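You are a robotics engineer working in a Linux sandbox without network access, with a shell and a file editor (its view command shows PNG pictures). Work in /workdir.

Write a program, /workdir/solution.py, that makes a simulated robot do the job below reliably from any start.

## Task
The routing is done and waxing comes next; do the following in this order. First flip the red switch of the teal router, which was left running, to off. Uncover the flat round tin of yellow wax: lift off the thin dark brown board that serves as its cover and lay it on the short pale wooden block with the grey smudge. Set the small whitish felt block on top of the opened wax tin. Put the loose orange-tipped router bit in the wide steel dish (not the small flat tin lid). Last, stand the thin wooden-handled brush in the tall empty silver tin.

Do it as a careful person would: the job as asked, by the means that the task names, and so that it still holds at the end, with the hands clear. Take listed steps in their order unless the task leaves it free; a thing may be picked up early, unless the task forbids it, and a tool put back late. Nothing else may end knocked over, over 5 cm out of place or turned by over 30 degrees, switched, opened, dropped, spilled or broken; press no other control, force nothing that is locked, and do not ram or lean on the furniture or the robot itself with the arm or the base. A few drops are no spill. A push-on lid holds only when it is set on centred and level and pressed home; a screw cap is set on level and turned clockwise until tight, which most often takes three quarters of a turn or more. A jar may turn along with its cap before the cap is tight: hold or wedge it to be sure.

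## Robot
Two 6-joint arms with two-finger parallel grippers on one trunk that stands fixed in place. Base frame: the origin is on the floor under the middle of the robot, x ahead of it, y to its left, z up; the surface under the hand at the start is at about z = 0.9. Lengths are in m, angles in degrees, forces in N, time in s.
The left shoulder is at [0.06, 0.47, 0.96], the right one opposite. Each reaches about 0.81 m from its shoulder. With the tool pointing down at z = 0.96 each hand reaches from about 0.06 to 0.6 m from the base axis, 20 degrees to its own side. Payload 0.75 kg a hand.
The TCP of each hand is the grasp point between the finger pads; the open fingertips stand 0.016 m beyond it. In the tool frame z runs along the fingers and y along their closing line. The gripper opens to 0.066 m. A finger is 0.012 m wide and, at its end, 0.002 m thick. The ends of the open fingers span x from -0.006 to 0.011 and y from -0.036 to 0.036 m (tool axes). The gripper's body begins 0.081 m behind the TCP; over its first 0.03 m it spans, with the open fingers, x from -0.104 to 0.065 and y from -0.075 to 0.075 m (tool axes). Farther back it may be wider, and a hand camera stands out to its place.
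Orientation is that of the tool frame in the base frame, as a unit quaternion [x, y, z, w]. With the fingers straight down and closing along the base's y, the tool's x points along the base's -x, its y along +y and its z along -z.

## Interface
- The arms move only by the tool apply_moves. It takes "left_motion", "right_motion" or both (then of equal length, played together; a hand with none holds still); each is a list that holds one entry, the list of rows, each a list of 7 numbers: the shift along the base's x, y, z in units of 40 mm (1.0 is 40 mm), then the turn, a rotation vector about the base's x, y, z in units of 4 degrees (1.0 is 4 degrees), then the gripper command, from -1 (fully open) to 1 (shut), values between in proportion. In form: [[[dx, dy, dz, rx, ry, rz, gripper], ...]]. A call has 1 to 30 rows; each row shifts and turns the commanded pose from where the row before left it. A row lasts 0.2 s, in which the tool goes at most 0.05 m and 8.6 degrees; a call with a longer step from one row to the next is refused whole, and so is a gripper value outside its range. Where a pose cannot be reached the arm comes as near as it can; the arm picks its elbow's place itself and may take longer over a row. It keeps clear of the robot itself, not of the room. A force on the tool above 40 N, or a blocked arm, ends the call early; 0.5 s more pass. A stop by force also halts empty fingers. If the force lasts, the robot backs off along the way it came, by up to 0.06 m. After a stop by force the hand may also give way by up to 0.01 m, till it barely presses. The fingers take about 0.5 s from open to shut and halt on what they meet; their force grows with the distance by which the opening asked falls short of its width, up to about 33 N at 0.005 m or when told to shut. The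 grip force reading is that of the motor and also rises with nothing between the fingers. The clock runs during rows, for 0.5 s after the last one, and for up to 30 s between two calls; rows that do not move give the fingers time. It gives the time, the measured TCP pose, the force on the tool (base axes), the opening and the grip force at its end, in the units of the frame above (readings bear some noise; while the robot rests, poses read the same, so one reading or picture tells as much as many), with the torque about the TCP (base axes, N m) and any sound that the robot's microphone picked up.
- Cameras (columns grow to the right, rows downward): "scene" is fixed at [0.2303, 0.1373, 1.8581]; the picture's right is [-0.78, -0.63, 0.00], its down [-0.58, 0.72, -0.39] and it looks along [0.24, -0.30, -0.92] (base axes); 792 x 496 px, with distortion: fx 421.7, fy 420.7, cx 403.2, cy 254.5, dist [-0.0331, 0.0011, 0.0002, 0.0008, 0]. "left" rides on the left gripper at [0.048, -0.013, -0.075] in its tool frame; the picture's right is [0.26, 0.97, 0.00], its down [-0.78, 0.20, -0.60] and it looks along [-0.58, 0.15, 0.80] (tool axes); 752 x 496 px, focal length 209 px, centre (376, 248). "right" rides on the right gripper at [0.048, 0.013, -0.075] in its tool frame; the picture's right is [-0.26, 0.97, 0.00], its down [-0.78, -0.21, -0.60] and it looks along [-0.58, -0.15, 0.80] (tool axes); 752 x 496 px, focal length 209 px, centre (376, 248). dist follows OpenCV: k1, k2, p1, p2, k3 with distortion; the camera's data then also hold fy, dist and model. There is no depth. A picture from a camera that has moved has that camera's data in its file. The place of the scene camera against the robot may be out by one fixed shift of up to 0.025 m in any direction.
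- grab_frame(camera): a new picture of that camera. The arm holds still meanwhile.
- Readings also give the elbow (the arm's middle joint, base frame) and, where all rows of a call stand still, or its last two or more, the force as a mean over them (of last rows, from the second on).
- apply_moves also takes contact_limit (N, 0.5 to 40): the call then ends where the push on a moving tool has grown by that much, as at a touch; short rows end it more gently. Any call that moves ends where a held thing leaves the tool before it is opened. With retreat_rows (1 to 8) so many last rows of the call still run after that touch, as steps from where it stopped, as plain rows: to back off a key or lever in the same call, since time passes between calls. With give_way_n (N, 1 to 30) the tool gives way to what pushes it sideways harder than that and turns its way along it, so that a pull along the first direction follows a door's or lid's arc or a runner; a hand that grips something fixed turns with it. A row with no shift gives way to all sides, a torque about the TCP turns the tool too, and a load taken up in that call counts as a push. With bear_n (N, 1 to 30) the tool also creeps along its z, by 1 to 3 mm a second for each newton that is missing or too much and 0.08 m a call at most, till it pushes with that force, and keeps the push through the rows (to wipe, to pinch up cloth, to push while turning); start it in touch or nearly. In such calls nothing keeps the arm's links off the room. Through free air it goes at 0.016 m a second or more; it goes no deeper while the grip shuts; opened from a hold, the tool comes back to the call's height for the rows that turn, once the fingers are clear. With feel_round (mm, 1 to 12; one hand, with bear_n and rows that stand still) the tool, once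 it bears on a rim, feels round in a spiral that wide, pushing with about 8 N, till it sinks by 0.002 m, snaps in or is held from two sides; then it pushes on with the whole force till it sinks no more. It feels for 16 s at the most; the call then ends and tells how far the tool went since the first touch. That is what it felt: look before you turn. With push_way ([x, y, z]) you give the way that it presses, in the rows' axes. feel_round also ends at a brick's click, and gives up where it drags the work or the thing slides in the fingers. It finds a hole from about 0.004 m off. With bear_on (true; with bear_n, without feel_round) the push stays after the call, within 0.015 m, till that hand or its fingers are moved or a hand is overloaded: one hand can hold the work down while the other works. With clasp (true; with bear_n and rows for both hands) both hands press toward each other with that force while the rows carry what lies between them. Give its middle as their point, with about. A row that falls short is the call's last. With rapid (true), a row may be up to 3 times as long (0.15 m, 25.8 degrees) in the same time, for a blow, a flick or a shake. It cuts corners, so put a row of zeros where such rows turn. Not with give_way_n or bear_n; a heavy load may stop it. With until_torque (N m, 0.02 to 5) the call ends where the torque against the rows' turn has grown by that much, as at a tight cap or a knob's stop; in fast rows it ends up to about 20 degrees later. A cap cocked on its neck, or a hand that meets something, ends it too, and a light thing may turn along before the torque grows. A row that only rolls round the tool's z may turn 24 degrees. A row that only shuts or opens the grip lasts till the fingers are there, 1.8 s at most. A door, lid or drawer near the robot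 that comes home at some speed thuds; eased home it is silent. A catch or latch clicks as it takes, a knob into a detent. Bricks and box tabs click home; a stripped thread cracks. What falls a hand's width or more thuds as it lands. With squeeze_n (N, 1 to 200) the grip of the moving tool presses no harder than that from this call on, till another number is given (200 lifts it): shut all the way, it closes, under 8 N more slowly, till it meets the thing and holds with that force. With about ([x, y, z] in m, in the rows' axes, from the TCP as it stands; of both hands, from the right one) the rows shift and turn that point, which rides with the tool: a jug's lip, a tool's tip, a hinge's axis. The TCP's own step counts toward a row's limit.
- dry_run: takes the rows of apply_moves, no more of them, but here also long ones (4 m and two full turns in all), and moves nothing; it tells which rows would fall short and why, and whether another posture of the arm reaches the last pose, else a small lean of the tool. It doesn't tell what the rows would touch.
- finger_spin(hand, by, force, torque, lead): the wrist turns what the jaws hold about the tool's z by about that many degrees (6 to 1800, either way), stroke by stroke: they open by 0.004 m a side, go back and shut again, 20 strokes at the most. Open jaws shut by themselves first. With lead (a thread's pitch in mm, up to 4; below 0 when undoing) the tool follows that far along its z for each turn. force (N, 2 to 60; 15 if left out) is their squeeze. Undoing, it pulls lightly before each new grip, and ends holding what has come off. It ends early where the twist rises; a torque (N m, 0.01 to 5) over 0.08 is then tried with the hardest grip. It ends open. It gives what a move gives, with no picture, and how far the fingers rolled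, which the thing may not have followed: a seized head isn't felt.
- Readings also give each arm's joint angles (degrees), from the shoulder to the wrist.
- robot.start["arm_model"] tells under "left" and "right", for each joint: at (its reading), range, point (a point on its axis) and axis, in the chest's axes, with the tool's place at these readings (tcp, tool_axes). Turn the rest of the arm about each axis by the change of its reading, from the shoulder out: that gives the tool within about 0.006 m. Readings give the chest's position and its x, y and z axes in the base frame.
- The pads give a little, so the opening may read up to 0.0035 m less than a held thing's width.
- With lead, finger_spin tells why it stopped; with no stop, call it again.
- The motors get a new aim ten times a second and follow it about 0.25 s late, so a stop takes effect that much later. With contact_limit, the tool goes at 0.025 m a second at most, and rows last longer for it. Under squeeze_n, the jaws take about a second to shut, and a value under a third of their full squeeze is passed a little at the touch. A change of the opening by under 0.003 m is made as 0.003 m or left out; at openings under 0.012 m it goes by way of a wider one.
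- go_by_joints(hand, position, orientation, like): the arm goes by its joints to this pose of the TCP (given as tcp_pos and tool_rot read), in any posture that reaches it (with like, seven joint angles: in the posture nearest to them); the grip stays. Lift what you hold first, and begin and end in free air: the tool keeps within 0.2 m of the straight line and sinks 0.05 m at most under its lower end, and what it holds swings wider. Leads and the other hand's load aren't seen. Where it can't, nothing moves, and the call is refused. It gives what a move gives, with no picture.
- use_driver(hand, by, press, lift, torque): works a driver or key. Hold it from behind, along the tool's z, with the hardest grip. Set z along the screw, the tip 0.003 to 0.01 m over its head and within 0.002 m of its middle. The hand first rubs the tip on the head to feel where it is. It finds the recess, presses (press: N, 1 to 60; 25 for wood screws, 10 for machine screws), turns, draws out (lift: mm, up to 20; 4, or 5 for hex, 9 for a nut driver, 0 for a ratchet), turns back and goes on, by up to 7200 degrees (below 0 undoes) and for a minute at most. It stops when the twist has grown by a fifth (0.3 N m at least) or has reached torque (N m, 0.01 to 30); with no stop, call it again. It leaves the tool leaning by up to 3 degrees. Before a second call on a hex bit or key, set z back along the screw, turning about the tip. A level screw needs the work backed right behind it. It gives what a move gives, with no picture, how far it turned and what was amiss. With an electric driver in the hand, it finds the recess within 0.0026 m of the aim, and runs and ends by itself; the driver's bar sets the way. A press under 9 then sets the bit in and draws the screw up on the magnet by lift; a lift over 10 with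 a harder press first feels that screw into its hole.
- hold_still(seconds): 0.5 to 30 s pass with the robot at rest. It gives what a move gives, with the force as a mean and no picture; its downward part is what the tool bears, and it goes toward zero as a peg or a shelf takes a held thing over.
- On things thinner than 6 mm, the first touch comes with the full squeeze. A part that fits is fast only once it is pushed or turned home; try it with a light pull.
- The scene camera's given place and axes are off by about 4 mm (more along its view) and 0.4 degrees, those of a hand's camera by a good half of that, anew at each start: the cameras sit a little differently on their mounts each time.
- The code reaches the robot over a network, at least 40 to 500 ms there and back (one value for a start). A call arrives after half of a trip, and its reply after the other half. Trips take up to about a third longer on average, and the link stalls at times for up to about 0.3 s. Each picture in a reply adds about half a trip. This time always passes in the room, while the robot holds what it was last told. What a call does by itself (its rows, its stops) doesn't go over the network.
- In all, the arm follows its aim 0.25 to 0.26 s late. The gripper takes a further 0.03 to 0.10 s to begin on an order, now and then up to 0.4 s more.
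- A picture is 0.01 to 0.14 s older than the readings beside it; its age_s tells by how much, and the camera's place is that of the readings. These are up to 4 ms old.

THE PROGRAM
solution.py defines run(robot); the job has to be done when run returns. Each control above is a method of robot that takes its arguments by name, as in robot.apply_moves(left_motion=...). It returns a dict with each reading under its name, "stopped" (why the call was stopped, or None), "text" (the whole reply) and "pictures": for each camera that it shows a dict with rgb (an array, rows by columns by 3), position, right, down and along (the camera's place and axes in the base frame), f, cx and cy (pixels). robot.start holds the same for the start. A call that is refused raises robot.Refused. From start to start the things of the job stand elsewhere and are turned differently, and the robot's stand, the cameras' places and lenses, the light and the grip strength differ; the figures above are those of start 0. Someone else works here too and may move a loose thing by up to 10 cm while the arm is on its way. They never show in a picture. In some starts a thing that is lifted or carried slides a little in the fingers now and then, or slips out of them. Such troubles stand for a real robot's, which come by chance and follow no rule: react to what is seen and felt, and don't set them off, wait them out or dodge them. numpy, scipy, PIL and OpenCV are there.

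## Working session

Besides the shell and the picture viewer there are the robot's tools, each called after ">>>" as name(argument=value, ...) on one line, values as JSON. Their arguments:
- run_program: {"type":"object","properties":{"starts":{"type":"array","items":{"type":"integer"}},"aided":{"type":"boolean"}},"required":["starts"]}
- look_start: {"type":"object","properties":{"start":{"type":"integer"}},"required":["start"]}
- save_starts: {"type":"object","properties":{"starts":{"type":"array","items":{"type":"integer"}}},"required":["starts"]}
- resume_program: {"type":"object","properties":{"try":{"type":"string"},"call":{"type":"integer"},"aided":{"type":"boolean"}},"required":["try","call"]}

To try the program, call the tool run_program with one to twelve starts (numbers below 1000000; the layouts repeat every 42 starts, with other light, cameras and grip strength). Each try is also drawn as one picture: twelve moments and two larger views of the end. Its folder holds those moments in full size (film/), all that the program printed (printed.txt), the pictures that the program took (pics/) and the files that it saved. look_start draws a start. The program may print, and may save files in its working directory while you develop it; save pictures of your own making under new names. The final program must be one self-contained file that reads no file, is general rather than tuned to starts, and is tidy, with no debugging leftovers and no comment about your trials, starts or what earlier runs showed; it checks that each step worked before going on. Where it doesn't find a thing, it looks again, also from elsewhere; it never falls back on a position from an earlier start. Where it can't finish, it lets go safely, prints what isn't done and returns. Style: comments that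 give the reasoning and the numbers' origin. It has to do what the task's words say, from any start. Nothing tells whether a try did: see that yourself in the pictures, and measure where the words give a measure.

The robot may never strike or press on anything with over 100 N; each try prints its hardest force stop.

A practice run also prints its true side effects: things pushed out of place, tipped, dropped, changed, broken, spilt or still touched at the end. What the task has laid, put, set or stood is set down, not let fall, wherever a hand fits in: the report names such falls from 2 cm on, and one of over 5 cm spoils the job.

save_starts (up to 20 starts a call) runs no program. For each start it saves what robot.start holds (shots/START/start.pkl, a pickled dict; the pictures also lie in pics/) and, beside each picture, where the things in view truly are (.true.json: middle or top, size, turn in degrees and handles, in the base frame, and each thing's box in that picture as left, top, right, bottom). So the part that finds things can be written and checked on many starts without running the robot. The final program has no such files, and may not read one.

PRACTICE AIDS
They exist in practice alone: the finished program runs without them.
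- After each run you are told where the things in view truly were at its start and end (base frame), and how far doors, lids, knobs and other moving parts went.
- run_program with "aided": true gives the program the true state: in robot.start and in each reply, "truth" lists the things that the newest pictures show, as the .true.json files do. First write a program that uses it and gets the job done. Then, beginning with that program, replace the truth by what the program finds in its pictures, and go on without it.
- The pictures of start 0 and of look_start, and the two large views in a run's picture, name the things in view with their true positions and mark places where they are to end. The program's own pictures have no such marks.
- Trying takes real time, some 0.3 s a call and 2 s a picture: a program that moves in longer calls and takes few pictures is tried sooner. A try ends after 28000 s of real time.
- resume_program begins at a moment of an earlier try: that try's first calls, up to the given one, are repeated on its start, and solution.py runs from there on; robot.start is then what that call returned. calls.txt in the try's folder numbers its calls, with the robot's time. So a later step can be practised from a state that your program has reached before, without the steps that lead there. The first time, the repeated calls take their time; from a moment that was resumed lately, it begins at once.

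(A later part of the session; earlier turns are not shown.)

>>> run_program(starts=[222,223,224,225,226,227,228,229,230,231,232,233], aided=true)

```text
start 222: the program ran to its end; ended at 306 s after 146 calls; force stops 0; side effects: none; picture: runs/021_start222/film.png
truly, at the start (base frame, m): router switch middle [0.504, 0.0, 1.04], turned to 24.0 degrees (shut -24.0, open 24.0); walnut scrap middle [0.46, 0.19, 0.936], turned -90.0 degrees; maple offcut middle [0.666, 0.293, 0.91], turned -27.0 degrees; hard felt block middle [0.445, -0.006, 0.91], turned -41.0 degrees; open wax tin middle [0.46, 0.19, 0.915], turned -90.0 degrees; widest router bit middle [0.445, -0.148, 0.93], turned -101.0 degrees; steel parts dish middle [0.506, -0.334, 0.921], turned 176.0 degrees; glue brush middle [0.345, -0.148, 0.904], turned 101.0 degrees; brush tin middle [0.687, -0.207, 0.942], turned 155.0 degrees; blue-banded battery middle [0.55, 0.0, 1.099], turned -90.0 degrees; plunge router middle [0.55, 0.0, 1.005], turned -90.0 degrees; router base middle [0.549, -0.001, 0.912], slid to -0.0 (shut 0.0, open 0.014)
truly, at the end (base frame, m): router switch middle [0.504, 0.001, 1.03], turned to -24.0 degrees (shut -24.0, open 24.0); walnut scrap middle [0.665, 0.291, 0.926], turned -26.0 degrees; maple offcut middle [0.666, 0.293, 0.91], turned -27.0 degrees; hard felt block middle [0.458, 0.19, 0.94], turned -55.0 degrees; open wax tin middle [0.46, 0.19, 0.915], turned -90.0 degrees; widest router bit middle [0.511, -0.332, 0.923], turned 104.0 degrees; steel parts dish middle [0.506, -0.334, 0.921], turned 176.0 degrees; glue brush middle [0.669, -0.218, 0.979], turned -147.0 degrees; brush tin middle [0.686, -0.207, 0.942], turned 156.0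 degrees; glue-specked bar clamp middle [0.366, 0.636, 0.917], turned -95.0 degrees; glue-specked bar clamp trigger middle [0.379, 0.592, 0.917], turned to -0.0 degrees (shut 0.0, open 20.0); glue-specked bar clamp release lever middle [0.388, 0.629, 0.917], turned to -0.0 degrees (shut 0.0, open 10.0); steel rule middle [0.46, 0.657, 0.921], turned -148.0 degrees; glue-specked bar clamp bar middle [0.5, 0.646, 0.917], slid to 0.1159 (shut 0.0, open 0.198)
truly, parts that move: router switch turns from -24 (shut) to 24 (open) degrees: 24 at the start, -24 to 24 on the way, -24 at the end; router base slides from 0 (shut) to 14 (open) mm: -0 at the start, -0 to -0 on the way, -0 at the end; glue-specked bar clamp trigger turns from 0 (shut) to 20 (open) degrees: -0 at the start, -0 to -0 on the way, -0 at the end; glue-specked bar clamp release lever turns from 0 (shut) to 10 (open) degrees: -0 at the start, -0 to -0 on the way, -0 at the end; glue-specked bar clamp bar slides from 0 (shut) to 198 (open) mm: 115.9 at the start, 115.9 to 115.9 on the way, 115.9 at the end; router bit turns from 0 (shut) to 360 (open) degrees: 162313 at the start, 162313 to 200401 on the way, 200401 at the end
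   STOPPED 82 stopped in row 5 (right hand): the held thing left the tool; the commanded pose 
All done.
END sim 296 real 431 cpu 45

start 223: the program ran to its end; ended at 364 s after 161 calls; force stops 0; side effects: none; picture: runs/021_start223/film.png
truly, at the start (base frame, m): router switch middle [0.504, 0.1, 1.04], turned to 24.0 degrees (shut -24.0, open 24.0); walnut scrap middle [0.46, 0.29, 0.936], turned -90.0 degrees; maple offcut middle [0.599, 0.209, 0.91], turned -27.0 degrees; hard felt block middle [0.329, 0.108, 0.91], turned 104.0 degrees; open wax tin middle [0.46, 0.29, 0.915], turned -90.0 degrees; widest router bit middle [0.556, -0.041, 0.93], turned -9.0 degrees; steel parts dish middle [0.406, -0.188, 0.921], turned 123.0 degrees; glue brush middle [0.527, 0.04, 0.904], turned -173.0 degrees; brush tin middle [0.579, -0.105, 0.942], turned -175.0 degrees; blue-banded battery middle [0.55, 0.1, 1.099], turned -90.0 degrees; plunge router middle [0.55, 0.1, 1.005], turned -90.0 degrees; router base middle [0.549, 0.099, 0.912], slid to -0.0 (shut 0.0, open 0.014); wax tin lid middle [0.609, -0.375, 0.904], turned -90.0 degrees
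truly, at the end (base frame, m): router switch middle [0.504, 0.1, 1.03], turned to -24.0 degrees (shut -24.0, open 24.0); walnut scrap middle [0.601, 0.209, 0.926], turned -57.0 degrees; maple offcut middle [0.599, 0.209, 0.91], turned -27.0 degrees; hard felt block middle [0.463, 0.291, 0.94], turned 152.0 degrees; open wax tin middle [0.46, 0.29, 0.915], turned -90.0 degrees; widest router bit middle [0.402, -0.18, 0.923], turned -123.0 degrees; steel parts dish middle [0.402, -0.193, 0.921], turned 121.0 degrees; glue brush middle [0.56, -0.111, 0.979], turned -166.0 degrees; brush tin middle [0.58, -0.105, 0.942], turned -175.0 degrees
truly, parts that move: router switch turns from -24 (shut) to 24 (open) degrees: 24 at the start, -24 to 24 on the way, -24 at the end; router base slides from 0 (shut) to 14 (open) mm: -0 at the start, -0 to 0.1 on the way, -0 at the end; glue-specked bar clamp trigger turns from 0 (shut) to 20 (open) degrees: -0 at the start, -0 to -0 on the way, -0 at the end; glue-specked bar clamp release lever turns from 0 (shut) to 10 (open) degrees: -0 at the start, -0 to -0 on the way, -0 at the end; glue-specked bar clamp bar slides from 0 (shut) to 198 (open) mm: 115.9 at the start, 115.9 to 115.9 on the way, 115.9 at the end; router bit turns from 0 (shut) to 360 (open) degrees: 208278 at the start, 208278 to 518708 on the way, 518708 at the end
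 36 TROUBLE the bit is nowhere to be seen
All done.
END sim 355 real 541 cpu 54

start 224: the program ran to its end; ended at 271 s after 132 calls; force stops 0; side effects: none; picture: runs/021_start224/film.png
truly, at the start (base frame, m): router switch middle [0.504, 0.0, 1.04], turned to 24.0 degrees (shut -24.0, open 24.0); walnut scrap middle [0.46, 0.19, 0.936], turned -90.0 degrees; maple offcut middle [0.575, 0.199, 0.91], turned 74.0 degrees; hard felt block middle [0.336, 0.083, 0.91], turned 97.0 degrees; open wax tin middle [0.46, 0.19, 0.915], turned -90.0 degrees; widest router bit middle [0.507, -0.198, 0.93], turned 138.0 degrees; steel parts dish middle [0.4, -0.247, 0.921], turned -178.0 degrees; glue brush middle [0.359, -0.077, 0.904], turned -33.0 degrees; brush tin middle [0.614, -0.275, 0.942], turned -155.0 degrees; glue-specked bar clamp trigger middle [0.379, 0.592, 0.917], turned to -0.0 degrees (shut 0.0, open 20.0); glue-specked bar clamp middle [0.366, 0.636, 0.917], turned -95.0 degrees; glue-specked bar clamp release lever middle [0.388, 0.629, 0.917], turned to -0.0 degrees (shut 0.0, open 10.0); blue-banded battery middle [0.55, 0.0, 1.099], turned -90.0 degrees; plunge router middle [0.55, 0.0, 1.005], turned -90.0 degrees; glue-specked bar clamp bar middle [0.5, 0.646, 0.917], slid to 0.1159 (shut 0.0, open 0.198); router base middle [0.549, -0.001, 0.912], slid to -0.0 (shut 0.0, open 0.014)
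truly, at the end (base frame, m): router switch middle [0.504, 0.0, 1.03], turned to -24.0 degrees (shut -24.0, open 24.0); walnut scrap middle [0.577, 0.197, 0.926], turned -78.0 degrees; maple offcut middle [0.579, 0.2, 0.91], turned 72.0 degrees; hard felt block middle [0.465, 0.187, 0.94], turned -5.0 degrees; open wax tin middle [0.467, 0.187, 0.915], turned -94.0 degrees; widest router bit middle [0.4, -0.253, 0.923], turned -165.0 degrees; steel parts dish middle [0.4, -0.247, 0.921], turned -178.0 degrees; glue brush middle [0.614, -0.275, 0.99], turned 77.0 degrees; brush tin middle [0.614, -0.275, 0.942], turned -155.0 degrees
truly, parts that move: router switch turns from -24 (shut) to 24 (open) degrees: 24 at the start, -24 to 24 on the way, -24 at the end; glue-specked bar clamp trigger turns from 0 (shut) to 20 (open) degrees: -0 at the start, -0 to -0 on the way, -0 at the end; glue-specked bar clamp release lever turns from 0 (shut) to 10 (open) degrees: -0 at the start, -0 to -0 on the way, -0 at the end; glue-specked bar clamp bar slides from 0 (shut) to 198 (open) mm: 115.9 at the start, 115.9 to 115.9 on the way, 115.9 at the end; router base slides from 0 (shut) to 14 (open) mm: -0 at the start, -0 to 0.3 on the way, -0 at the end; router bit turns from 0 (shut) to 360 (open) degrees: 155728 at the start, 155728 to 189891 on the way, 189891 at the end
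All done.
END sim 261 real 408 cpu 40

start 225: the program ran to its end; ended at 289 s after 138 calls; force stops 0; side effects: none; picture: runs/021_start225/film.png
truly, at the start (base frame, m): router switch middle [0.504, 0.0, 1.04], turned to 24.0 degrees (shut -24.0, open 24.0); walnut scrap middle [0.46, 0.19, 0.936], turned -90.0 degrees; maple offcut middle [0.583, 0.207, 0.91], turned 121.0 degrees; hard felt block middle [0.432, -0.06, 0.91], turned 84.0 degrees; open wax tin middle [0.46, 0.19, 0.915], turned -90.0 degrees; widest router bit middle [0.421, -0.14, 0.93], turned 134.0 degrees; steel parts dish middle [0.532, -0.34, 0.921], turned -2.0 degrees; glue brush middle [0.387, -0.258, 0.904], turned 99.0 degrees; brush tin middle [0.72, -0.19, 0.942], turned -39.0 degrees; blue-banded battery middle [0.55, 0.0, 1.099], turned -90.0 degrees; plunge router middle [0.55, 0.0, 1.005], turned -90.0 degrees; router base middle [0.549, -0.001, 0.912], slid to -0.0 (shut 0.0, open 0.014)
truly, at the end (base frame, m): router switch middle [0.504, 0.0, 1.03], turned to -24.0 degrees (shut -24.0, open 24.0); walnut scrap middle [0.582, 0.207, 0.926], turned -59.0 degrees; maple offcut middle [0.583, 0.207, 0.91], turned 121.0 degrees; hard felt block middle [0.459, 0.188, 0.94], turned -131.0 degrees; open wax tin middle [0.46, 0.19, 0.915], turned -90.0 degrees; widest router bit middle [0.548, -0.341, 0.923], turned -88.0 degrees; steel parts dish middle [0.532, -0.34, 0.921], turned -2.0 degrees; glue brush middle [0.722, -0.192, 0.99], turned 11.0 degrees; brush tin middle [0.72, -0.19, 0.942], turned -39.0 degrees; glue-specked bar clamp bar middle [0.5, 0.646, 0.917], slid to 0.1159 (shut 0.0, open 0.198)
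truly, parts that move: router switch turns from -24 (shut) to 24 (open) degrees: 24 at the start, -24 to 24 on the way, -24 at the end; router base slides from 0 (shut) to 14 (open) mm: -0 at the start, -0 to 0.7 on the way, -0 at the end; glue-specked bar clamp trigger turns from 0 (shut) to 20 (open) degrees: -0 at the start, -0 to -0 on the way, -0 at the end; glue-specked bar clamp release lever turns from 0 (shut) to 10 (open) degrees: -0 at the start, -0 to -0 on the way, -0 at the end; glue-specked bar clamp bar slides from 0 (shut) to 198 (open) mm: 115.9 at the start, 115.9 to 115.9 on the way, 115.9 at the end; router bit turns from 0 (shut) to 360 (open) degrees: 162912 at the start, 162912 to 202796 on the way, 202796 at the end
 55 TROUBLE the felt is not where it was
All done.
END sim 280 real 432 cpu 44

start 226: the program ran to its end; ended at 271 s after 136 calls; force stops 0; side effects: none; picture: runs/021_start226/film.png
truly, at the start (base frame, m): router switch middle [0.454, 0.05, 1.04], turned to 24.0 degrees (shut -24.0, open 24.0); walnut scrap middle [0.41, 0.24, 0.936], turned -90.0 degrees; maple offcut middle [0.553, 0.262, 0.91], turned -169.0 degrees; hard felt block middle [0.378, 0.127, 0.91], turned 7.0 degrees; open wax tin middle [0.41, 0.24, 0.915], turned -90.0 degrees; widest router bit middle [0.518, -0.092, 0.93], turned 134.0 degrees; steel parts dish middle [0.385, -0.234, 0.921], turned -113.0 degrees; glue brush middle [0.329, -0.03, 0.904], turned -113.0 degrees; brush tin middle [0.622, -0.047, 0.942], turned 160.0 degrees; blue-banded battery middle [0.5, 0.05, 1.099], turned -90.0 degrees; plunge router middle [0.5, 0.05, 1.005], turned -90.0 degrees; router base middle [0.499, 0.049, 0.912], slid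 to -0.0 (shut 0.0, open 0.014)
truly, at the end (base frame, m): router switch middle [0.454, 0.05, 1.03], turned to -24.0 degrees (shut -24.0, open 24.0); walnut scrap middle [0.551, 0.263, 0.926], turned -170.0 degrees; maple offcut middle [0.553, 0.262, 0.91], turned -169.0 degrees; hard felt block middle [0.411, 0.241, 0.94], turned 158.0 degrees; open wax tin middle [0.41, 0.24, 0.915], turned -90.0 degrees; widest router bit middle [0.377, -0.236, 0.923], turned 118.0 degrees; steel parts dish middle [0.385, -0.234, 0.921], turned -113.0 degrees; glue brush middle [0.614, -0.067, 0.979], turned -118.0 degrees; brush tin middle [0.622, -0.047, 0.942], turned 160.0 degrees
truly, parts that move: router switch turns from -24 (shut) to 24 (open) degrees: 24 at the start, -24 to 24 on the way, -24 at the end; router base slides from 0 (shut) to 14 (open) mm: -0 at the start, -0 to -0 on the way, -0 at the end; glue-specked bar clamp trigger turns from 0 (shut) to 20 (open) degrees: -0 at the start, -0 to -0 on the way, -0 at the end; glue-specked bar clamp release lever turns from 0 (shut) to 10 (open) degrees: -0 at the start, -0 to -0 on the way, -0 at the end; glue-specked bar clamp bar slides from 0 (shut) to 198 (open) mm: 115.9 at the start, 115.9 to 115.9 on the way, 115.9 at the end; router bit turns from 0 (shut) to 360 (open) degrees: 163311 at the start, 163311 to 189891 on the way, 189891 at the end
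All done.
END sim 264 real 415 cpu 43

start 227: the program ran to its end; ended at 422 s after 203 calls; force stops 0; side effects: none; picture: runs/021_start227/film.png
truly, at the start (base frame, m): router switch middle [0.554, -0.05, 1.04], turned to 24.0 degrees (shut -24.0, open 24.0); walnut scrap middle [0.51, 0.14, 0.936], turned -90.0 degrees; maple offcut middle [0.703, 0.24, 0.91], turned -150.0 degrees; hard felt block middle [0.588, 0.042, 0.91], turned -16.0 degrees; open wax tin middle [0.51, 0.14, 0.915], turned -90.0 degrees; widest router bit middle [0.484, -0.095, 0.93], turned 68.0 degrees; steel parts dish middle [0.42, -0.346, 0.921], turned -10.0 degrees; glue brush middle [0.404, -0.077, 0.904], turned 101.0 degrees; brush tin middle [0.666, -0.277, 0.942], turned -126.0 degrees; blue-banded battery middle [0.6, -0.05, 1.099], turned -90.0 degrees; plunge router middle [0.6, -0.05, 1.005], turned -90.0 degrees; router base middle [0.599, -0.051, 0.912], slid to -0.0 (shut 0.0, open 0.014)
truly, at the end (base frame, m): router switch middle [0.554, -0.05, 1.03], turned to -24.0 degrees (shut -24.0, open 24.0); walnut scrap middle [0.703, 0.24, 0.926], turned -15.0 degrees; maple offcut middle [0.703, 0.24, 0.91], turned -150.0 degrees; hard felt block middle [0.506, 0.14, 0.94], turned -55.0 degrees; open wax tin middle [0.508, 0.139, 0.915], turned -89.0 degrees; widest router bit middle [0.423, -0.345, 0.923], turned -78.0 degrees; steel parts dish middle [0.42, -0.346, 0.921], turned -10.0 degrees; glue brush middle [0.628, -0.281, 0.979], turned 163.0 degrees; brush tin middle [0.649, -0.286, 0.942], turned -131.0 degrees; glue-specked bar clamp middle [0.416, 0.586, 0.917], turned -95.0 degrees; glue-specked bar clamp release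 lever middle [0.438, 0.579, 0.917], turned to -0.0 degrees (shut 0.0, open 10.0); glue-specked bar clamp trigger middle [0.429, 0.542, 0.917], turned to -0.0 degrees (shut 0.0, open 20.0); steel rule middle [0.51, 0.607, 0.921], turned -148.0 degrees; glue-specked bar clamp bar middle [0.55, 0.596, 0.917], slid to 0.1159 (shut 0.0, open 0.198)
truly, parts that move: router switch turns from -24 (shut) to 24 (open) degrees: 24 at the start, -24 to 24 on the way, -24 at the end; router base slides from 0 (shut) to 14 (open) mm: -0 at the start, -0 to -0 on the way, -0 at the end; glue-specked bar clamp release lever turns from 0 (shut) to 10 (open) degrees: -0 at the start, -0 to -0 on the way, -0 at the end; glue-specked bar clamp trigger turns from 0 (shut) to 20 (open) degrees: -0 at the start, -0 to -0 on the way, -0 at the end; glue-specked bar clamp bar slides from 0 (shut) to 198 (open) mm: 115.9 at the start, 115.9 to 115.9 on the way, 115.9 at the end; router bit turns from 0 (shut) to 360 (open) degrees: 230728 at the start, 230728 to 327386 on the way, 327386 at the end
155 TROUBLE the brush cannot be brought down on the tall tin
All done.
END sim 414 real 597 cpu 57

start 228: the program ran to its end; ended at 509 s after 237 calls; force stops 0; side effects: none; picture: runs/021_start228/film.png
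truly, at the start (base frame, m): router switch middle [0.504, 0.0, 1.04], turned to 24.0 degrees (shut -24.0, open 24.0); walnut scrap middle [0.46, 0.19, 0.936], turned -90.0 degrees; maple offcut middle [0.681, 0.239, 0.91], turned 118.0 degrees; hard felt block middle [0.552, 0.157, 0.91], turned 165.0 degrees; open wax tin middle [0.46, 0.19, 0.915], turned -90.0 degrees; widest router bit middle [0.418, -0.123, 0.93], turned -112.0 degrees; steel parts dish middle [0.422, -0.341, 0.921], turned -10.0 degrees; glue brush middle [0.385, 0.018, 0.904], turned 28.0 degrees; brush tin middle [0.698, -0.186, 0.942], turned -10.0 degrees; blue-banded battery middle [0.55, 0.0, 1.099], turned -90.0 degrees; plunge router middle [0.55, 0.0, 1.005], turned -90.0 degrees; router base middle [0.549, -0.001, 0.912], slid to -0.0 (shut 0.0, open 0.014)
truly, at the end (base frame, m): router switch middle [0.504, 0.0, 1.03], turned to -24.0 degrees (shut -24.0, open 24.0); walnut scrap middle [0.68, 0.239, 0.926], turned -32.0 degrees; maple offcut middle [0.681, 0.239, 0.91], turned 118.0 degrees; hard felt block middle [0.46, 0.192, 0.94], turned 115.0 degrees; open wax tin middle [0.461, 0.189, 0.915], turned -90.0 degrees; widest router bit middle [0.419, -0.345, 0.923], turned 165.0 degrees; steel parts dish middle [0.422, -0.341, 0.921], turned -10.0 degrees; glue brush middle [0.401, -0.193, 0.904], turned -29.0 degrees; brush tin middle [0.698, -0.186, 0.942], turned -10.0 degrees
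truly, parts that move: router switch turns from -24 (shut) to 24 (open) degrees: 24 at the start, -24 to 24 on the way, -24 at the end; router base slides from 0 (shut) to 14 (open) mm: -0 at the start, -0 to -0 on the way, -0 at the end; glue-specked bar clamp trigger turns from 0 (shut) to 20 (open) degrees: -0 at the start, -0 to -0 on the way, -0 at the end; glue-specked bar clamp release lever turns from 0 (shut) to 10 (open) degrees: -0 at the start, -0 to -0 on the way, -0 at the end; glue-specked bar clamp bar slides from 0 (shut) to 198 (open) mm: 115.9 at the start, 115.9 to 115.9 on the way, 115.9 at the end; router bit turns from 0 (shut) to 360 (open) degrees: 163278 at the start, 163278 to 201931 on the way, 201931 at the end; third cabinet top drawer slides from 0 (shut) to 380 (open) mm: -0 at the start, -0 to -0 on the way, -0 at the end
 54 TROUBLE the felt has moved
145 TROUBLE the fingers did not get round the brush
160 TROUBLE the fingers did not get round the brush
175 TROUBLE the fingers did not get round the brush
189 TROUBLE the fingers did not get round the brush
Not done: move the brush to the tall tin, check the board, check the felt, check the bit, check the brush
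END sim 509 real 622 cpu 62

start 229: the program ran to its end; ended at 493 s after 240 calls; force stops 7, the hardest at 48 N; side effects: none; picture: runs/021_start229/film.png
truly, at the start (base frame, m): router switch middle [0.554, 0.05, 1.04], turned to 24.0 degrees (shut -24.0, open 24.0); walnut scrap middle [0.51, 0.24, 0.936], turned -90.0 degrees; maple offcut middle [0.694, 0.306, 0.91], turned 142.0 degrees; hard felt block middle [0.516, 0.124, 0.91], turned -77.0 degrees; open wax tin middle [0.51, 0.24, 0.915], turned -90.0 degrees; widest router bit middle [0.416, -0.113, 0.93], turned -31.0 degrees; steel parts dish middle [0.46, -0.234, 0.921], turned -19.0 degrees; glue brush middle [0.403, 0.039, 0.904], turned 70.0 degrees; brush tin middle [0.689, -0.245, 0.942], turned -37.0 degrees; blue-banded battery middle [0.6, 0.05, 1.099], turned -90.0 degrees; plunge router middle [0.6, 0.05, 1.005], turned -90.0 degrees; router base middle [0.599, 0.049, 0.912], slid to -0.0 (shut 0.0, open 0.014); wax tin lid middle [0.659, -0.425, 0.904], turned -90.0 degrees
truly, at the end (base frame, m): router switch middle [0.554, 0.05, 1.03], turned to -24.0 degrees (shut -24.0, open 24.0); walnut scrap middle [0.693, 0.316, 0.926], turned -37.0 degrees; maple offcut middle [0.693, 0.305, 0.91], turned 143.0 degrees; hard felt block middle [0.508, 0.24, 0.94], turned -29.0 degrees; open wax tin middle [0.51, 0.24, 0.915], turned -90.0 degrees; widest router bit middle [0.463, -0.236, 0.923], turned 30.0 degrees; steel parts dish middle [0.46, -0.234, 0.921], turned -19.0 degrees; glue brush middle [0.443, -0.398, 0.904], turned 151.0 degrees; brush tin middle [0.689, -0.245, 0.942], turned -37.0 degrees; glue-specked bar clamp middle [0.416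, 0.686, 0.917], turned -95.0 degrees; glue-specked bar clamp trigger middle [0.429, 0.642, 0.917], turned to -0.0 degrees (shut 0.0, open 20.0); glue-specked bar clamp release lever middle [0.438, 0.679, 0.917], turned to -0.0 degrees (shut 0.0, open 10.0); steel rule middle [0.51, 0.707, 0.921], turned -148.0 degrees; glue-specked bar clamp bar middle [0.55, 0.696, 0.917], slid to 0.1159 (shut 0.0, open 0.198)
truly, parts that move: router switch turns from -24 (shut) to 24 (open) degrees: 24 at the start, -24 to 24 on the way, -24 at the end; router base slides from 0 (shut) to 14 (open) mm: -0 at the start, -0 to 0.1 on the way, -0 at the end; glue-specked bar clamp trigger turns from 0 (shut) to 20 (open) degrees: -0 at the start, -0 to -0 on the way, -0 at the end; glue-specked bar clamp release lever turns from 0 (shut) to 10 (open) degrees: -0 at the start, -0 to -0 on the way, -0 at the end; glue-specked bar clamp bar slides from 0 (shut) to 198 (open) mm: 115.9 at the start, 115.9 to 115.9 on the way, 115.9 at the end; router bit turns from 0 (shut) to 360 (open) degrees: 161382 at the start, 161382 to 191222 on the way, 191222 at the end
   STOPPED 98 stopped in row 5 (right hand): the held thing left the tool; the commanded pose 
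   STOPPED 162 stopped in row 1 (right hand): the force on the tool passed its limit at 40 N (t
   STOPPED 175 stopped in row 3 (right hand): the force on the tool passed its limit at 41 N (t
   STOPPED 188 stopped in row 1 (right hand): the force on the tool passed its limit at 46 N (t
   STOPPED 201 stopped in row 3 (right hand): the force on the tool passed its limit at 42 N (t
Not done: move the brush to the tall tin, check the board, check the felt, check the bit, check the brush
END sim 493 real 595 cpu 57

start 230: the program ran to its end; ended at 272 s after 131 calls; force stops 0; side effects: none; picture: runs/021_start230/film.png
truly, at the start (base frame, m): router switch middle [0.554, 0.05, 1.04], turned to 24.0 degrees (shut -24.0, open 24.0); walnut scrap middle [0.51, 0.24, 0.936], turned -90.0 degrees; maple offcut middle [0.695, 0.326, 0.91], turned 85.0 degrees; hard felt block middle [0.381, 0.201, 0.91], turned -22.0 degrees; open wax tin middle [0.51, 0.24, 0.915], turned -90.0 degrees; widest router bit middle [0.459, -0.093, 0.93], turned -87.0 degrees; steel parts dish middle [0.468, -0.222, 0.921], turned 109.0 degrees; glue brush middle [0.507, 0.104, 0.904], turned -120.0 degrees; brush tin middle [0.695, -0.179, 0.942], turned -137.0 degrees; blue-banded battery middle [0.6, 0.05, 1.099], turned -90.0 degrees; plunge router middle [0.6, 0.05, 1.005], turned -90.0 degrees; router base middle [0.599, 0.049, 0.912], slid to -0.0 (shut 0.0, open 0.014)
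truly, at the end (base frame, m): router switch middle [0.554, 0.049, 1.03], turned to -24.0 degrees (shut -24.0, open 24.0); walnut scrap middle [0.697, 0.325, 0.926], turned -20.0 degrees; maple offcut middle [0.695, 0.326, 0.91], turned 85.0 degrees; hard felt block middle [0.51, 0.241, 0.94], turned -170.0 degrees; open wax tin middle [0.509, 0.242, 0.915], turned -90.0 degrees; widest router bit middle [0.474, -0.217, 0.923], turned 120.0 degrees; steel parts dish middle [0.468, -0.222, 0.921], turned 109.0 degrees; glue brush middle [0.678, -0.181, 0.979], turned -172.0 degrees; brush tin middle [0.698, -0.178, 0.942], turned -137.0 degrees; glue-specked bar clamp middle [0.416, 0.686, 0.917], turned -95.0 degrees; glue-specked bar clamp trigger middle [0.429, 0.642, 0.917], turned to -0.0 degrees (shut 0.0, open 20.0); glue-specked bar clamp release lever middle [0.438, 0.679, 0.917], turned to -0.0 degrees (shut 0.0, open 10.0); steel rule middle [0.51, 0.707, 0.921], turned -148.0 degrees; glue-specked bar clamp bar middle [0.55, 0.696, 0.917], slid to 0.1159 (shut 0.0, open 0.198)
truly, parts that move: router switch turns from -24 (shut) to 24 (open) degrees: 24 at the start, -24 to 24 on the way, -24 at the end; router base slides from 0 (shut) to 14 (open) mm: -0 at the start, -0 to 0.9 on the way, -0 at the end; glue-specked bar clamp trigger turns from 0 (shut) to 20 (open) degrees: -0 at the start, -0 to -0 on the way, -0 at the end; glue-specked bar clamp release lever turns from 0 (shut) to 10 (open) degrees: -0 at the start, -0 to -0 on the way, -0 at the end; glue-specked bar clamp bar slides from 0 (shut) to 198 (open) mm: 115.9 at the start, 115.9 to 115.9 on the way, 115.9 at the end; router bit turns from 0 (shut) to 360 (open) degrees: 165273 at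 the start, 165273 to 197807 on the way, 197807 at the end
All done.
END sim 264 real 383 cpu 37

start 231: the program ran to its end; ended at 309 s after 149 calls; force stops 0; side effects: none; picture: runs/021_start231/film.png
truly, at the start (base frame, m): router switch middle [0.504, 0.1, 1.04], turned to 24.0 degrees (shut -24.0, open 24.0); walnut scrap middle [0.46, 0.29, 0.936], turned -90.0 degrees; maple offcut middle [0.707, 0.34, 0.91], turned 123.0 degrees; hard felt block middle [0.459, 0.193, 0.91], turned -88.0 degrees; open wax tin middle [0.46, 0.29, 0.915], turned -90.0 degrees; widest router bit middle [0.563, -0.026, 0.93], turned -6.0 degrees; steel parts dish middle [0.422, -0.255, 0.921], turned -124.0 degrees; glue brush middle [0.393, 0.039, 0.904], turned 111.0 degrees; brush tin middle [0.628, -0.204, 0.942], turned -140.0 degrees; blue-banded battery middle [0.55, 0.1, 1.099], turned -90.0 degrees; plunge router middle [0.55, 0.1, 1.005], turned -90.0 degrees; router base middle [0.549, 0.099, 0.912], slid to -0.0 (shut 0.0, open 0.014); wax tin lid middle [0.609, -0.375, 0.904], turned -90.0 degrees
truly, at the end (base frame, m): router switch middle [0.504, 0.1, 1.03], turned to -24.0 degrees (shut -24.0, open 24.0); walnut scrap middle [0.708, 0.339, 0.926], turned -27.0 degrees; maple offcut middle [0.707, 0.34, 0.91], turned 123.0 degrees; hard felt block middle [0.459, 0.29, 0.94], turned -27.0 degrees; open wax tin middle [0.461, 0.29, 0.915], turned -90.0 degrees; widest router bit middle [0.418, -0.26, 0.923], turned 1.0 degrees; steel parts dish middle [0.422, -0.255, 0.921], turned -124.0 degrees; glue brush middle [0.628, -0.206, 0.99], turned 73.0 degrees; brush tin middle [0.628, -0.204, 0.942], turned -141.0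 degrees; glue-specked bar clamp trigger middle [0.379, 0.692, 0.917], turned to -0.0 degrees (shut 0.0, open 20.0); glue-specked bar clamp middle [0.366, 0.736, 0.917], turned -95.0 degrees; glue-specked bar clamp release lever middle [0.388, 0.729, 0.917], turned to -0.0 degrees (shut 0.0, open 10.0); steel rule middle [0.46, 0.757, 0.921], turned -148.0 degrees; glue-specked bar clamp bar middle [0.5, 0.746, 0.917], slid to 0.1159 (shut 0.0, open 0.198)
truly, parts that move: router switch turns from -24 (shut) to 24 (open) degrees: 24 at the start, -24 to 24 on the way, -24 at the end; router base slides from 0 (shut) to 14 (open) mm: -0 at the start, -0 to 0.5 on the way, -0 at the end; glue-specked bar clamp trigger turns from 0 (shut) to 20 (open) degrees: -0 at the start, -0 to -0 on the way, -0 at the end; glue-specked bar clamp release lever turns from 0 (shut) to 10 (open) degrees: -0 at the start, -0 to -0 on the way, -0 at the end; glue-specked bar clamp bar slides from 0 (shut) to 198 (open) mm: 115.9 at the start, 115.9 to 115.9 on the way, 115.9 at the end; router bit turns from 0 (shut) to 360 (open) degrees: 160584 at the start, 160584 to 194681 on the way, 194681 at the end
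All done.
END sim 301 real 445 cpu 39

start 232: the program ran to its end; ended at 344 s after 158 calls; force stops 0; side effects: none; picture: runs/021_start232/film.png
truly, at the start (base frame, m): router switch middle [0.504, -0.05, 1.04], turned to 24.0 degrees (shut -24.0, open 24.0); walnut scrap middle [0.46, 0.14, 0.936], turned -90.0 degrees; maple offcut middle [0.652, 0.165, 0.91], turned -15.0 degrees; hard felt block middle [0.5, 0.027, 0.91], turned 56.0 degrees; open wax tin middle [0.46, 0.14, 0.915], turned -90.0 degrees; widest router bit middle [0.544, -0.219, 0.93], turned -32.0 degrees; steel parts dish middle [0.438, -0.346, 0.921], turned -122.0 degrees; glue brush middle [0.384, -0.066, 0.904], turned -178.0 degrees; brush tin middle [0.609, -0.334, 0.942], turned -33.0 degrees; glue-specked bar clamp trigger middle [0.379, 0.542, 0.917], turned to -0.0 degrees (shut 0.0, open 20.0); glue-specked bar clamp middle [0.366, 0.586, 0.917], turned -95.0 degrees; glue-specked bar clamp release lever middle [0.388, 0.579, 0.917], turned to -0.0 degrees (shut 0.0, open 10.0); blue-banded battery middle [0.55, -0.05, 1.099], turned -90.0 degrees; steel rule middle [0.46, 0.607, 0.921], turned -148.0 degrees; plunge router middle [0.55, -0.05, 1.005], turned -90.0 degrees; glue-specked bar clamp bar middle [0.5, 0.596, 0.917], slid to 0.1159 (shut 0.0, open 0.198)
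truly, at the end (base frame, m): router switch middle [0.504, -0.05, 1.03], turned to -24.0 degrees (shut -24.0, open 24.0); walnut scrap middle [0.655, 0.169, 0.926], turned -16.0 degrees; maple offcut middle [0.653, 0.167, 0.91], turned -16.0 degrees; hard felt block middle [0.461, 0.14, 0.94], turned 174.0 degrees; open wax tin middle [0.461, 0.142, 0.915], turned -91.0 degrees; widest router bit middle [0.433, -0.349, 0.923], turned 1.0 degrees; steel parts dish middle [0.438, -0.346, 0.921], turned -122.0 degrees; glue brush middle [0.607, -0.335, 0.99], turned 155.0 degrees; brush tin middle [0.609, -0.334, 0.942], turned -33.0 degrees; glue-specked bar clamp middle [0.366, 0.586, 0.917], turned -95.0 degrees; glue-specked bar clamp release lever middle [0.388, 0.579, 0.917], turned to -0.0 degrees (shut 0.0, open 10.0); glue-specked bar clamp trigger middle [0.379, 0.542, 0.917], turned to -0.0 degrees (shut 0.0, open 20.0); steel rule middle [0.46, 0.607, 0.921], turned -148.0 degrees; glue-specked bar clamp bar middle [0.5, 0.596, 0.917], slid to 0.1159 (shut 0.0, open 0.198)
truly, parts that move: router switch turns from -24 (shut) to 24 (open) degrees: 24 at the start, -24 to 24 on the way, -24 at the end; glue-specked bar clamp trigger turns from 0 (shut) to 20 (open) degrees: -0 at the start, -0 to -0 on the way, -0 at the end; glue-specked bar clamp release lever turns from 0 (shut) to 10 (open) degrees: -0 at the start, -0 to -0 on the way, -0 at the end; glue-specked bar clamp bar slides from 0 (shut) to 198 (open) mm: 115.9 at the start, 115.9 to 115.9 on the way, 115.9 at the end; router base slides from 0 (shut) to 14 (open) mm: -0 at the start, -0 to 0.3 on the way, -0 at the end; router bit turns from 0 (shut) to 360 (open) degrees: 160883 at the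 start, 160883 to 206255 on the way, 206255 at the end
All done.
END sim 334 real 475 cpu 48

start 233: the program ran to its end; ended at 265 s after 130 calls; force stops 0; side effects: none; picture: runs/021_start233/film.png
truly, at the start (base frame, m): router switch middle [0.504, 0.0, 1.04], turned to 24.0 degrees (shut -24.0, open 24.0); walnut scrap middle [0.46, 0.19, 0.936], turned -90.0 degrees; maple offcut middle [0.658, 0.218, 0.91], turned -21.0 degrees; hard felt block middle [0.357, 0.151, 0.91], turned -127.0 degrees; open wax tin middle [0.46, 0.19, 0.915], turned -90.0 degrees; widest router bit middle [0.351, -0.105, 0.93], turned 168.0 degrees; steel parts dish middle [0.461, -0.392, 0.921], turned 175.0 degrees; glue brush middle [0.426, -0.032, 0.904], turned -28.0 degrees; brush tin middle [0.692, -0.182, 0.942], turned 143.0 degrees; glue-specked bar clamp trigger middle [0.379, 0.592, 0.917], turned to -0.0 degrees (shut 0.0, open 20.0); glue-specked bar clamp middle [0.366, 0.636, 0.917], turned -95.0 degrees; glue-specked bar clamp release lever middle [0.388, 0.629, 0.917], turned to -0.0 degrees (shut 0.0, open 10.0); blue-banded battery middle [0.55, 0.0, 1.099], turned -90.0 degrees; steel rule middle [0.46, 0.657, 0.921], turned -148.0 degrees; plunge router middle [0.55, 0.0, 1.005], turned -90.0 degrees; glue-specked bar clamp bar middle [0.5, 0.646, 0.917], slid to 0.1159 (shut 0.0, open 0.198)
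truly, at the end (base frame, m): router switch middle [0.504, 0.001, 1.03], turned to -24.0 degrees (shut -24.0, open 24.0); walnut scrap middle [0.66, 0.219, 0.926], turned -21.0 degrees; maple offcut middle [0.658, 0.218, 0.91], turned -21.0 degrees; hard felt block middle [0.459, 0.193, 0.94], turned -153.0 degrees; open wax tin middle [0.458, 0.193, 0.915], turned -90.0 degrees; widest router bit middle [0.467, -0.39, 0.923], turned -75.0 degrees; steel parts dish middle [0.461, -0.392, 0.921], turned 175.0 degrees; glue brush middle [0.712, -0.179, 0.979], turned 6.0 degrees; brush tin middle [0.692, -0.182, 0.942], turned 143.0 degrees; glue-specked bar clamp middle [0.366, 0.636, 0.917], turned -95.0 degrees; glue-specked bar clamp trigger middle [0.379, 0.592, 0.917], turned to -0.0 degrees (shut 0.0, open 20.0); steel rule middle [0.46, 0.657, 0.921], turned -148.0 degrees; glue-specked bar clamp bar middle [0.5, 0.646, 0.917], slid to 0.1159 (shut 0.0, open 0.198)
truly, parts that move: router switch turns from -24 (shut) to 24 (open) degrees: 24 at the start, -24 to 24 on the way, -24 at the end; glue-specked bar clamp trigger turns from 0 (shut) to 20 (open) degrees: -0 at the start, -0 to -0 on the way, -0 at the end; glue-specked bar clamp release lever turns from 0 (shut) to 10 (open) degrees: -0 at the start, -0 to -0 on the way, -0 at the end; glue-specked bar clamp bar slides from 0 (shut) to 198 (open) mm: 115.9 at the start, 115.9 to 115.9 on the way, 115.9 at the end; router base slides from 0 (shut) to 14 (open) mm: -0 at the start, -0 to 0.3 on the way, -0 at the end; router bit turns from 0 (shut) to 360 (open) degrees: 153466 at the start, 153466 to 192220 on the way, 192220 at the end
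All done.
END sim 256 real 392 cpu 45
```

```bash
cd /workdir; ./d 021.228 108 176 | cut -c1-140 | grep -v route; echo ======; ./d 021.229 128 176 | cut -c1-150 | grep -v route
```

```text
108 t238 look right 0.2s  bit 0.67/0.7 mv6 e[ -2  -9 -10] 
110 t244 look scene 1.4s  bit 0.55/0.7 mv1 e[ -2  -9 -10] brush 0.83/1.0 mv0 e[ 1 -3  0] 
110 pick brush NOWHERE 1.8s
110 pick brush right cost 1.0 az 28 tilt 32 q [  61   37   69  -23   49 -135] into bench leg [ 0  0 62] 0.5s
113 t257 look right 0.2s  brush 0.78/1.0 mv2 e[ 2 -4  0] 
113 pick brush NOWHERE 1.8s
113 pick brush right cost 1.1 az 28 tilt 32 q [  61   36   69  -22   49 -136] into bench leg [ 0  0 62] 0.3s
115   reach x1 miss 2.7 [-1.2 -0.7 -2. ] F [-10.3, -19.3, -1.4]
116 t263 look right 0.2s  brush 0.75/1.0 mv1 e[ 2 -5  0] 
119   reach x3 miss 1.1 [0.7 0.5 0.1] F [-10.2, -20.1, 1.8]
120   shut 13.0
121   reach x1 miss 2.0 [-1.2 -0.2 -1.1] F [1.5, 2.5, -8.8]
122   reach x1 miss 1.4 [ 0.4 -0.7 -0.7] F [-2.2, -2.5, -9.8]
123 t272 look right 0.2s  brush 0.77/0.4 mv2 e[ 2 -3  0] 
123 leave  NOWHERE 0.0s
123 leave  right cost 0.4 az -30 tilt 33 q [ 51  18 100 -38  61 -81] into bench leg [ 0  0 62] 0.0s
125 t276 look right 0.2s  brush 0.75/0.4 mv3 e[ 0 -6  2] 
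125 leave  NOWHERE 0.0s
125 leave  right cost 0.4 az -29 tilt 33 q [ 51  18 100 -38  61 -81] into bench leg [ 0  0 62] 0.0s
126   reach x1 miss 3.6 [-1.8  0.9 -2.5] F [-8.6, -12.6, -3.2]
127   reach x1 miss 2.2 [-1.   0.5  1.7] F [1.7, 4.4, 6.7]
128 t280 look right 0.2s  brush 0.74/0.4 mv2 e[ 0 -6  2] 
129   reach x1 miss 3.1 [-1.   0.2  2.8] F [0.7, 4.0, 10.3]
131   reach x1 miss 3.8 [-0.8 -2.7 -2. ] F [0.1, -2.4, -9.3]
133 t286 look right 0.2s  brush 0.76/1.0 mv6 e[ 1 -7  1] 
136 t295 look scene 1.3s  bit 0.57/0.9 mv2 e[-2 -9 -8] brush 0.75/1.0 mv3 e[ 0 -6  1] 
136 pick brush right cost 3.3 az -102 tilt 17 q [  39   33   70  -11   90 -111] into tall tin leg [ 0  0 62] 0.7s
139 t304 look right 0.2s  brush 0.82/1.0 mv2 e[ 0 -6  1] 
139 pick brush right cost 3.3 az -99 tilt 16 q [  39   33   71  -11   88 -111] into tall tin leg [ 0  0 62] 0.3s
141   reach x1 miss 1.2 [ 0.5 -0.9  0.4] F [14.1, 13.4, -0.2]
142 t308 look right 0.2s  brush 0.83/1.0 mv1 e[-1 -6  0] 
145   reach x3 miss 9.6 [-0.3  2.9  8.1] F [-8.3, -2.8, 25.7]
145 TROUBLE the fingers did not get round the brush
146   reach x1 miss 30.7 [ -0.3  -7.3 -26.7] F [-19.0, -17.4, -6.2]
150 t325 look scene 1.4s  bit 0.54/1.0 mv1 e[-3 -9 -7] brush 0.75/1.0 mv1 e[ 0 -5  1] 
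150 pick brush right cost 3.2 az -128 tilt 14 q [  38   32   71   -3   90 -112] into tall tin leg [ 0  0 62] 0.6s
153 t335 look right 0.2s  brush 0.81/1.0 mv2 e[-1 -7  0] 
153 pick brush right cost 3.1 az -128 tilt 14 q [  38   32   72   -3   89 -112] into tall tin leg [ 0  0 62] 0.3s
156   reach x2 miss 4.2 [-2.2 -0.4 -3.3] F [4.1, 4.3, 2.0]
157 t340 look right 0.2s  brush 0.82/1.0 mv2 e[-1 -8  0] 
160   reach x3 miss 7.0 [0.2 1.  6.2] F [-11.6, -6.2, 19.9]
160 TROUBLE the fingers did not get round the brush
161   reach x1 miss 18.6 [ -0.1  -2.  -16.9] F [-19.5, -16.7, -7.6]
165 t356 look scene 1.3s  bit 0.53/1.0 mv1 e[-3 -9 -7] brush 0.76/1.0 mv2 e[ 0 -6  0] 
165 pick brush right cost 3.2 az -127 tilt 13 q [  38   32   72   -3   89 -112] into tall tin leg [ 0  0 62] 0.5s
168 t366 look right 0.2s  brush 0.82/1.0 mv2 e[-1 -7 -1] 
168 pick brush right cost 3.0 az -128 tilt 13 q [  38   31   73   -3   88 -112] into tall tin leg [ 0  0 62] 0.2s
171   reach x2 miss 5.1 [-1.4 -0.9 -4.4] F [4.9, 3.3, 6.8]
172 t370 look right 0.2s  brush 0.83/1.0 mv1 e[-1 -8 -1] 
175   reach x3 miss 7.2 [0.2 1.9 6.5] F [-13.8, -8.6, 17.3]
175 TROUBLE the fingers did not get round the brush
176   reach x1 miss 22.6 [ -1.6  -4.6 -20. ] F [-18.1, -16.7, -6.2]
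======
129 t269 look scene 1.4s  block 0.58/0.8 mv2 e[7 6 1] brush 0.83/1.0 mv1 e[-3 -3  0] 
129 pick brush NOWHERE 2.3s
129 pick brush right cost 1.9 az 70 tilt 32 q [ 54  39  65  12  46 158] into bench leg [50  0 17] 0.4s
131 t280 look right 0.2s  brush 0.79/1.0 mv2 e[-2 -3  0] 
131 pick brush NOWHERE 2.2s
131 pick brush right cost 2.0 az 70 tilt 32 q [ 54  39  64  12  46 158] into bench leg [50  0 17] 0.4s
134   reach x2 miss 2.4 [1.3 0.4 1.4] F [-11.6, -16.7, -1.7]
135 t288 look right 0.1s  brush 0.78/1.0 mv1 e[-1 -4  0] 
136   reach x1 miss 1.9 [-0.8 -0.2 -1.7] F [-11.3, -16.5, 1.7]
137   shut 12.7
138   reach x1 miss 4.5 [-2.5 -0.6 -3.3] F [0.6, 1.5, -9.6]
139   reach x1 miss 1.1 [0.4 0.2 0.8] F [-19.4, -20.9, -3.7]
140 t296 look right 0.1s  brush 0.77/0.5 mv2 e[-1 -4  1] 
140 leave  NOWHERE 0.0s
140 leave  right cost 0.4 az 150 tilt 32 q [ 4 25 90 17 93 30] into bench leg [ 0  0 62] 0.0s
143 t307 look right 0.2s  brush 0.72/0.5 mv4 e[-3 -7  0] 
143 leave  NOWHERE 0.0s
143 leave  right cost 0.5 az 149 tilt 31 q [ 4 24 90 17 92 30] into bench leg [ 0  0 62] 0.0s
144   reach x1 miss 2.1 [ 0.7 -0.6 -1.3] F [17.5, 0.5, 1.2]
145   reach x1 miss 1.0 [-0.4 -0.3 -0.4] F [2.2, -0.8, 5.9]
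146 t312 look right 0.1s  brush 0.70/0.5 mv2 e[-3 -6 -1] 
147   reach x1 miss 2.6 [-0.4 -1.2  2. ] F [1.9, -1.5, 12.8]
149   reach x1 miss 7.9 [-0.9 -4.9 -4.5] F [-19.1, 0.3, -3.2]
151 t320 look right 0.2s  brush 0.75/1.0 mv7 e[-4 -6  1] 
153 t324 look scene 1.3s  block 0.58/0.8 mv1 e[8 6 1] brush 0.76/1.0 mv2 e[-4 -7  1] 
153 pick brush right cost 0.6 az -19 tilt 18 q [ 20  -1 123 -16  46  60] into tall tin leg [ 0  0 62] 0.2s
155 t330 look right 0.2s  brush 0.79/1.0 mv2 e[-3 -6  1] 
155 pick brush right cost 0.6 az -14 tilt 18 q [ 20  -2 123 -14  44  59] into tall tin leg [ 0  0 62] 0.2s
157   reach x1 miss 2.1 [-0.7  1.7  0.3] F [0.6, 1.4, 6.6]
158 t334 look right 0.1s  brush 0.76/1.0 mv2 e[-3 -6  1] 
161   reach x3 miss 3.4 [-0.4  0.1  3.1] F [-14.9, -0.7, 28.0]
164   reach x1 miss 7.2 [-2.9 -4.6 -2.8] F [2.1, 1.2, -9.4]
167 t350 look scene 1.3s  block 0.58/0.8 mv0 e[8 6 1] brush 0.74/1.0 mv3 e[-3 -7  1] 
167 pick brush right cost 0.7 az -10 tilt 18 q [ 19  -2 124 -13  43  57] into tall tin leg [ 0  0 62] 0.2s
169 t356 look right 0.2s  brush 0.80/1.0 mv2 e[-3 -6  0] 
169 pick brush right cost 0.6 az -8 tilt 19 q [ 18  -3 124 -12  42  57] into tall tin leg [ 0  0 62] 0.2s
171   reach x1 miss 2.5 [-0.8  0.2  1.8] F [0.3, 0.5, 6.7]
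172 t360 look right 0.1s  brush 0.76/1.0 mv1 e[-3 -6  1] 
176   reach x1 miss 2.4 [ 0.3 -0.7 -1.9] F [2.7, 0.9, -9.8]
```

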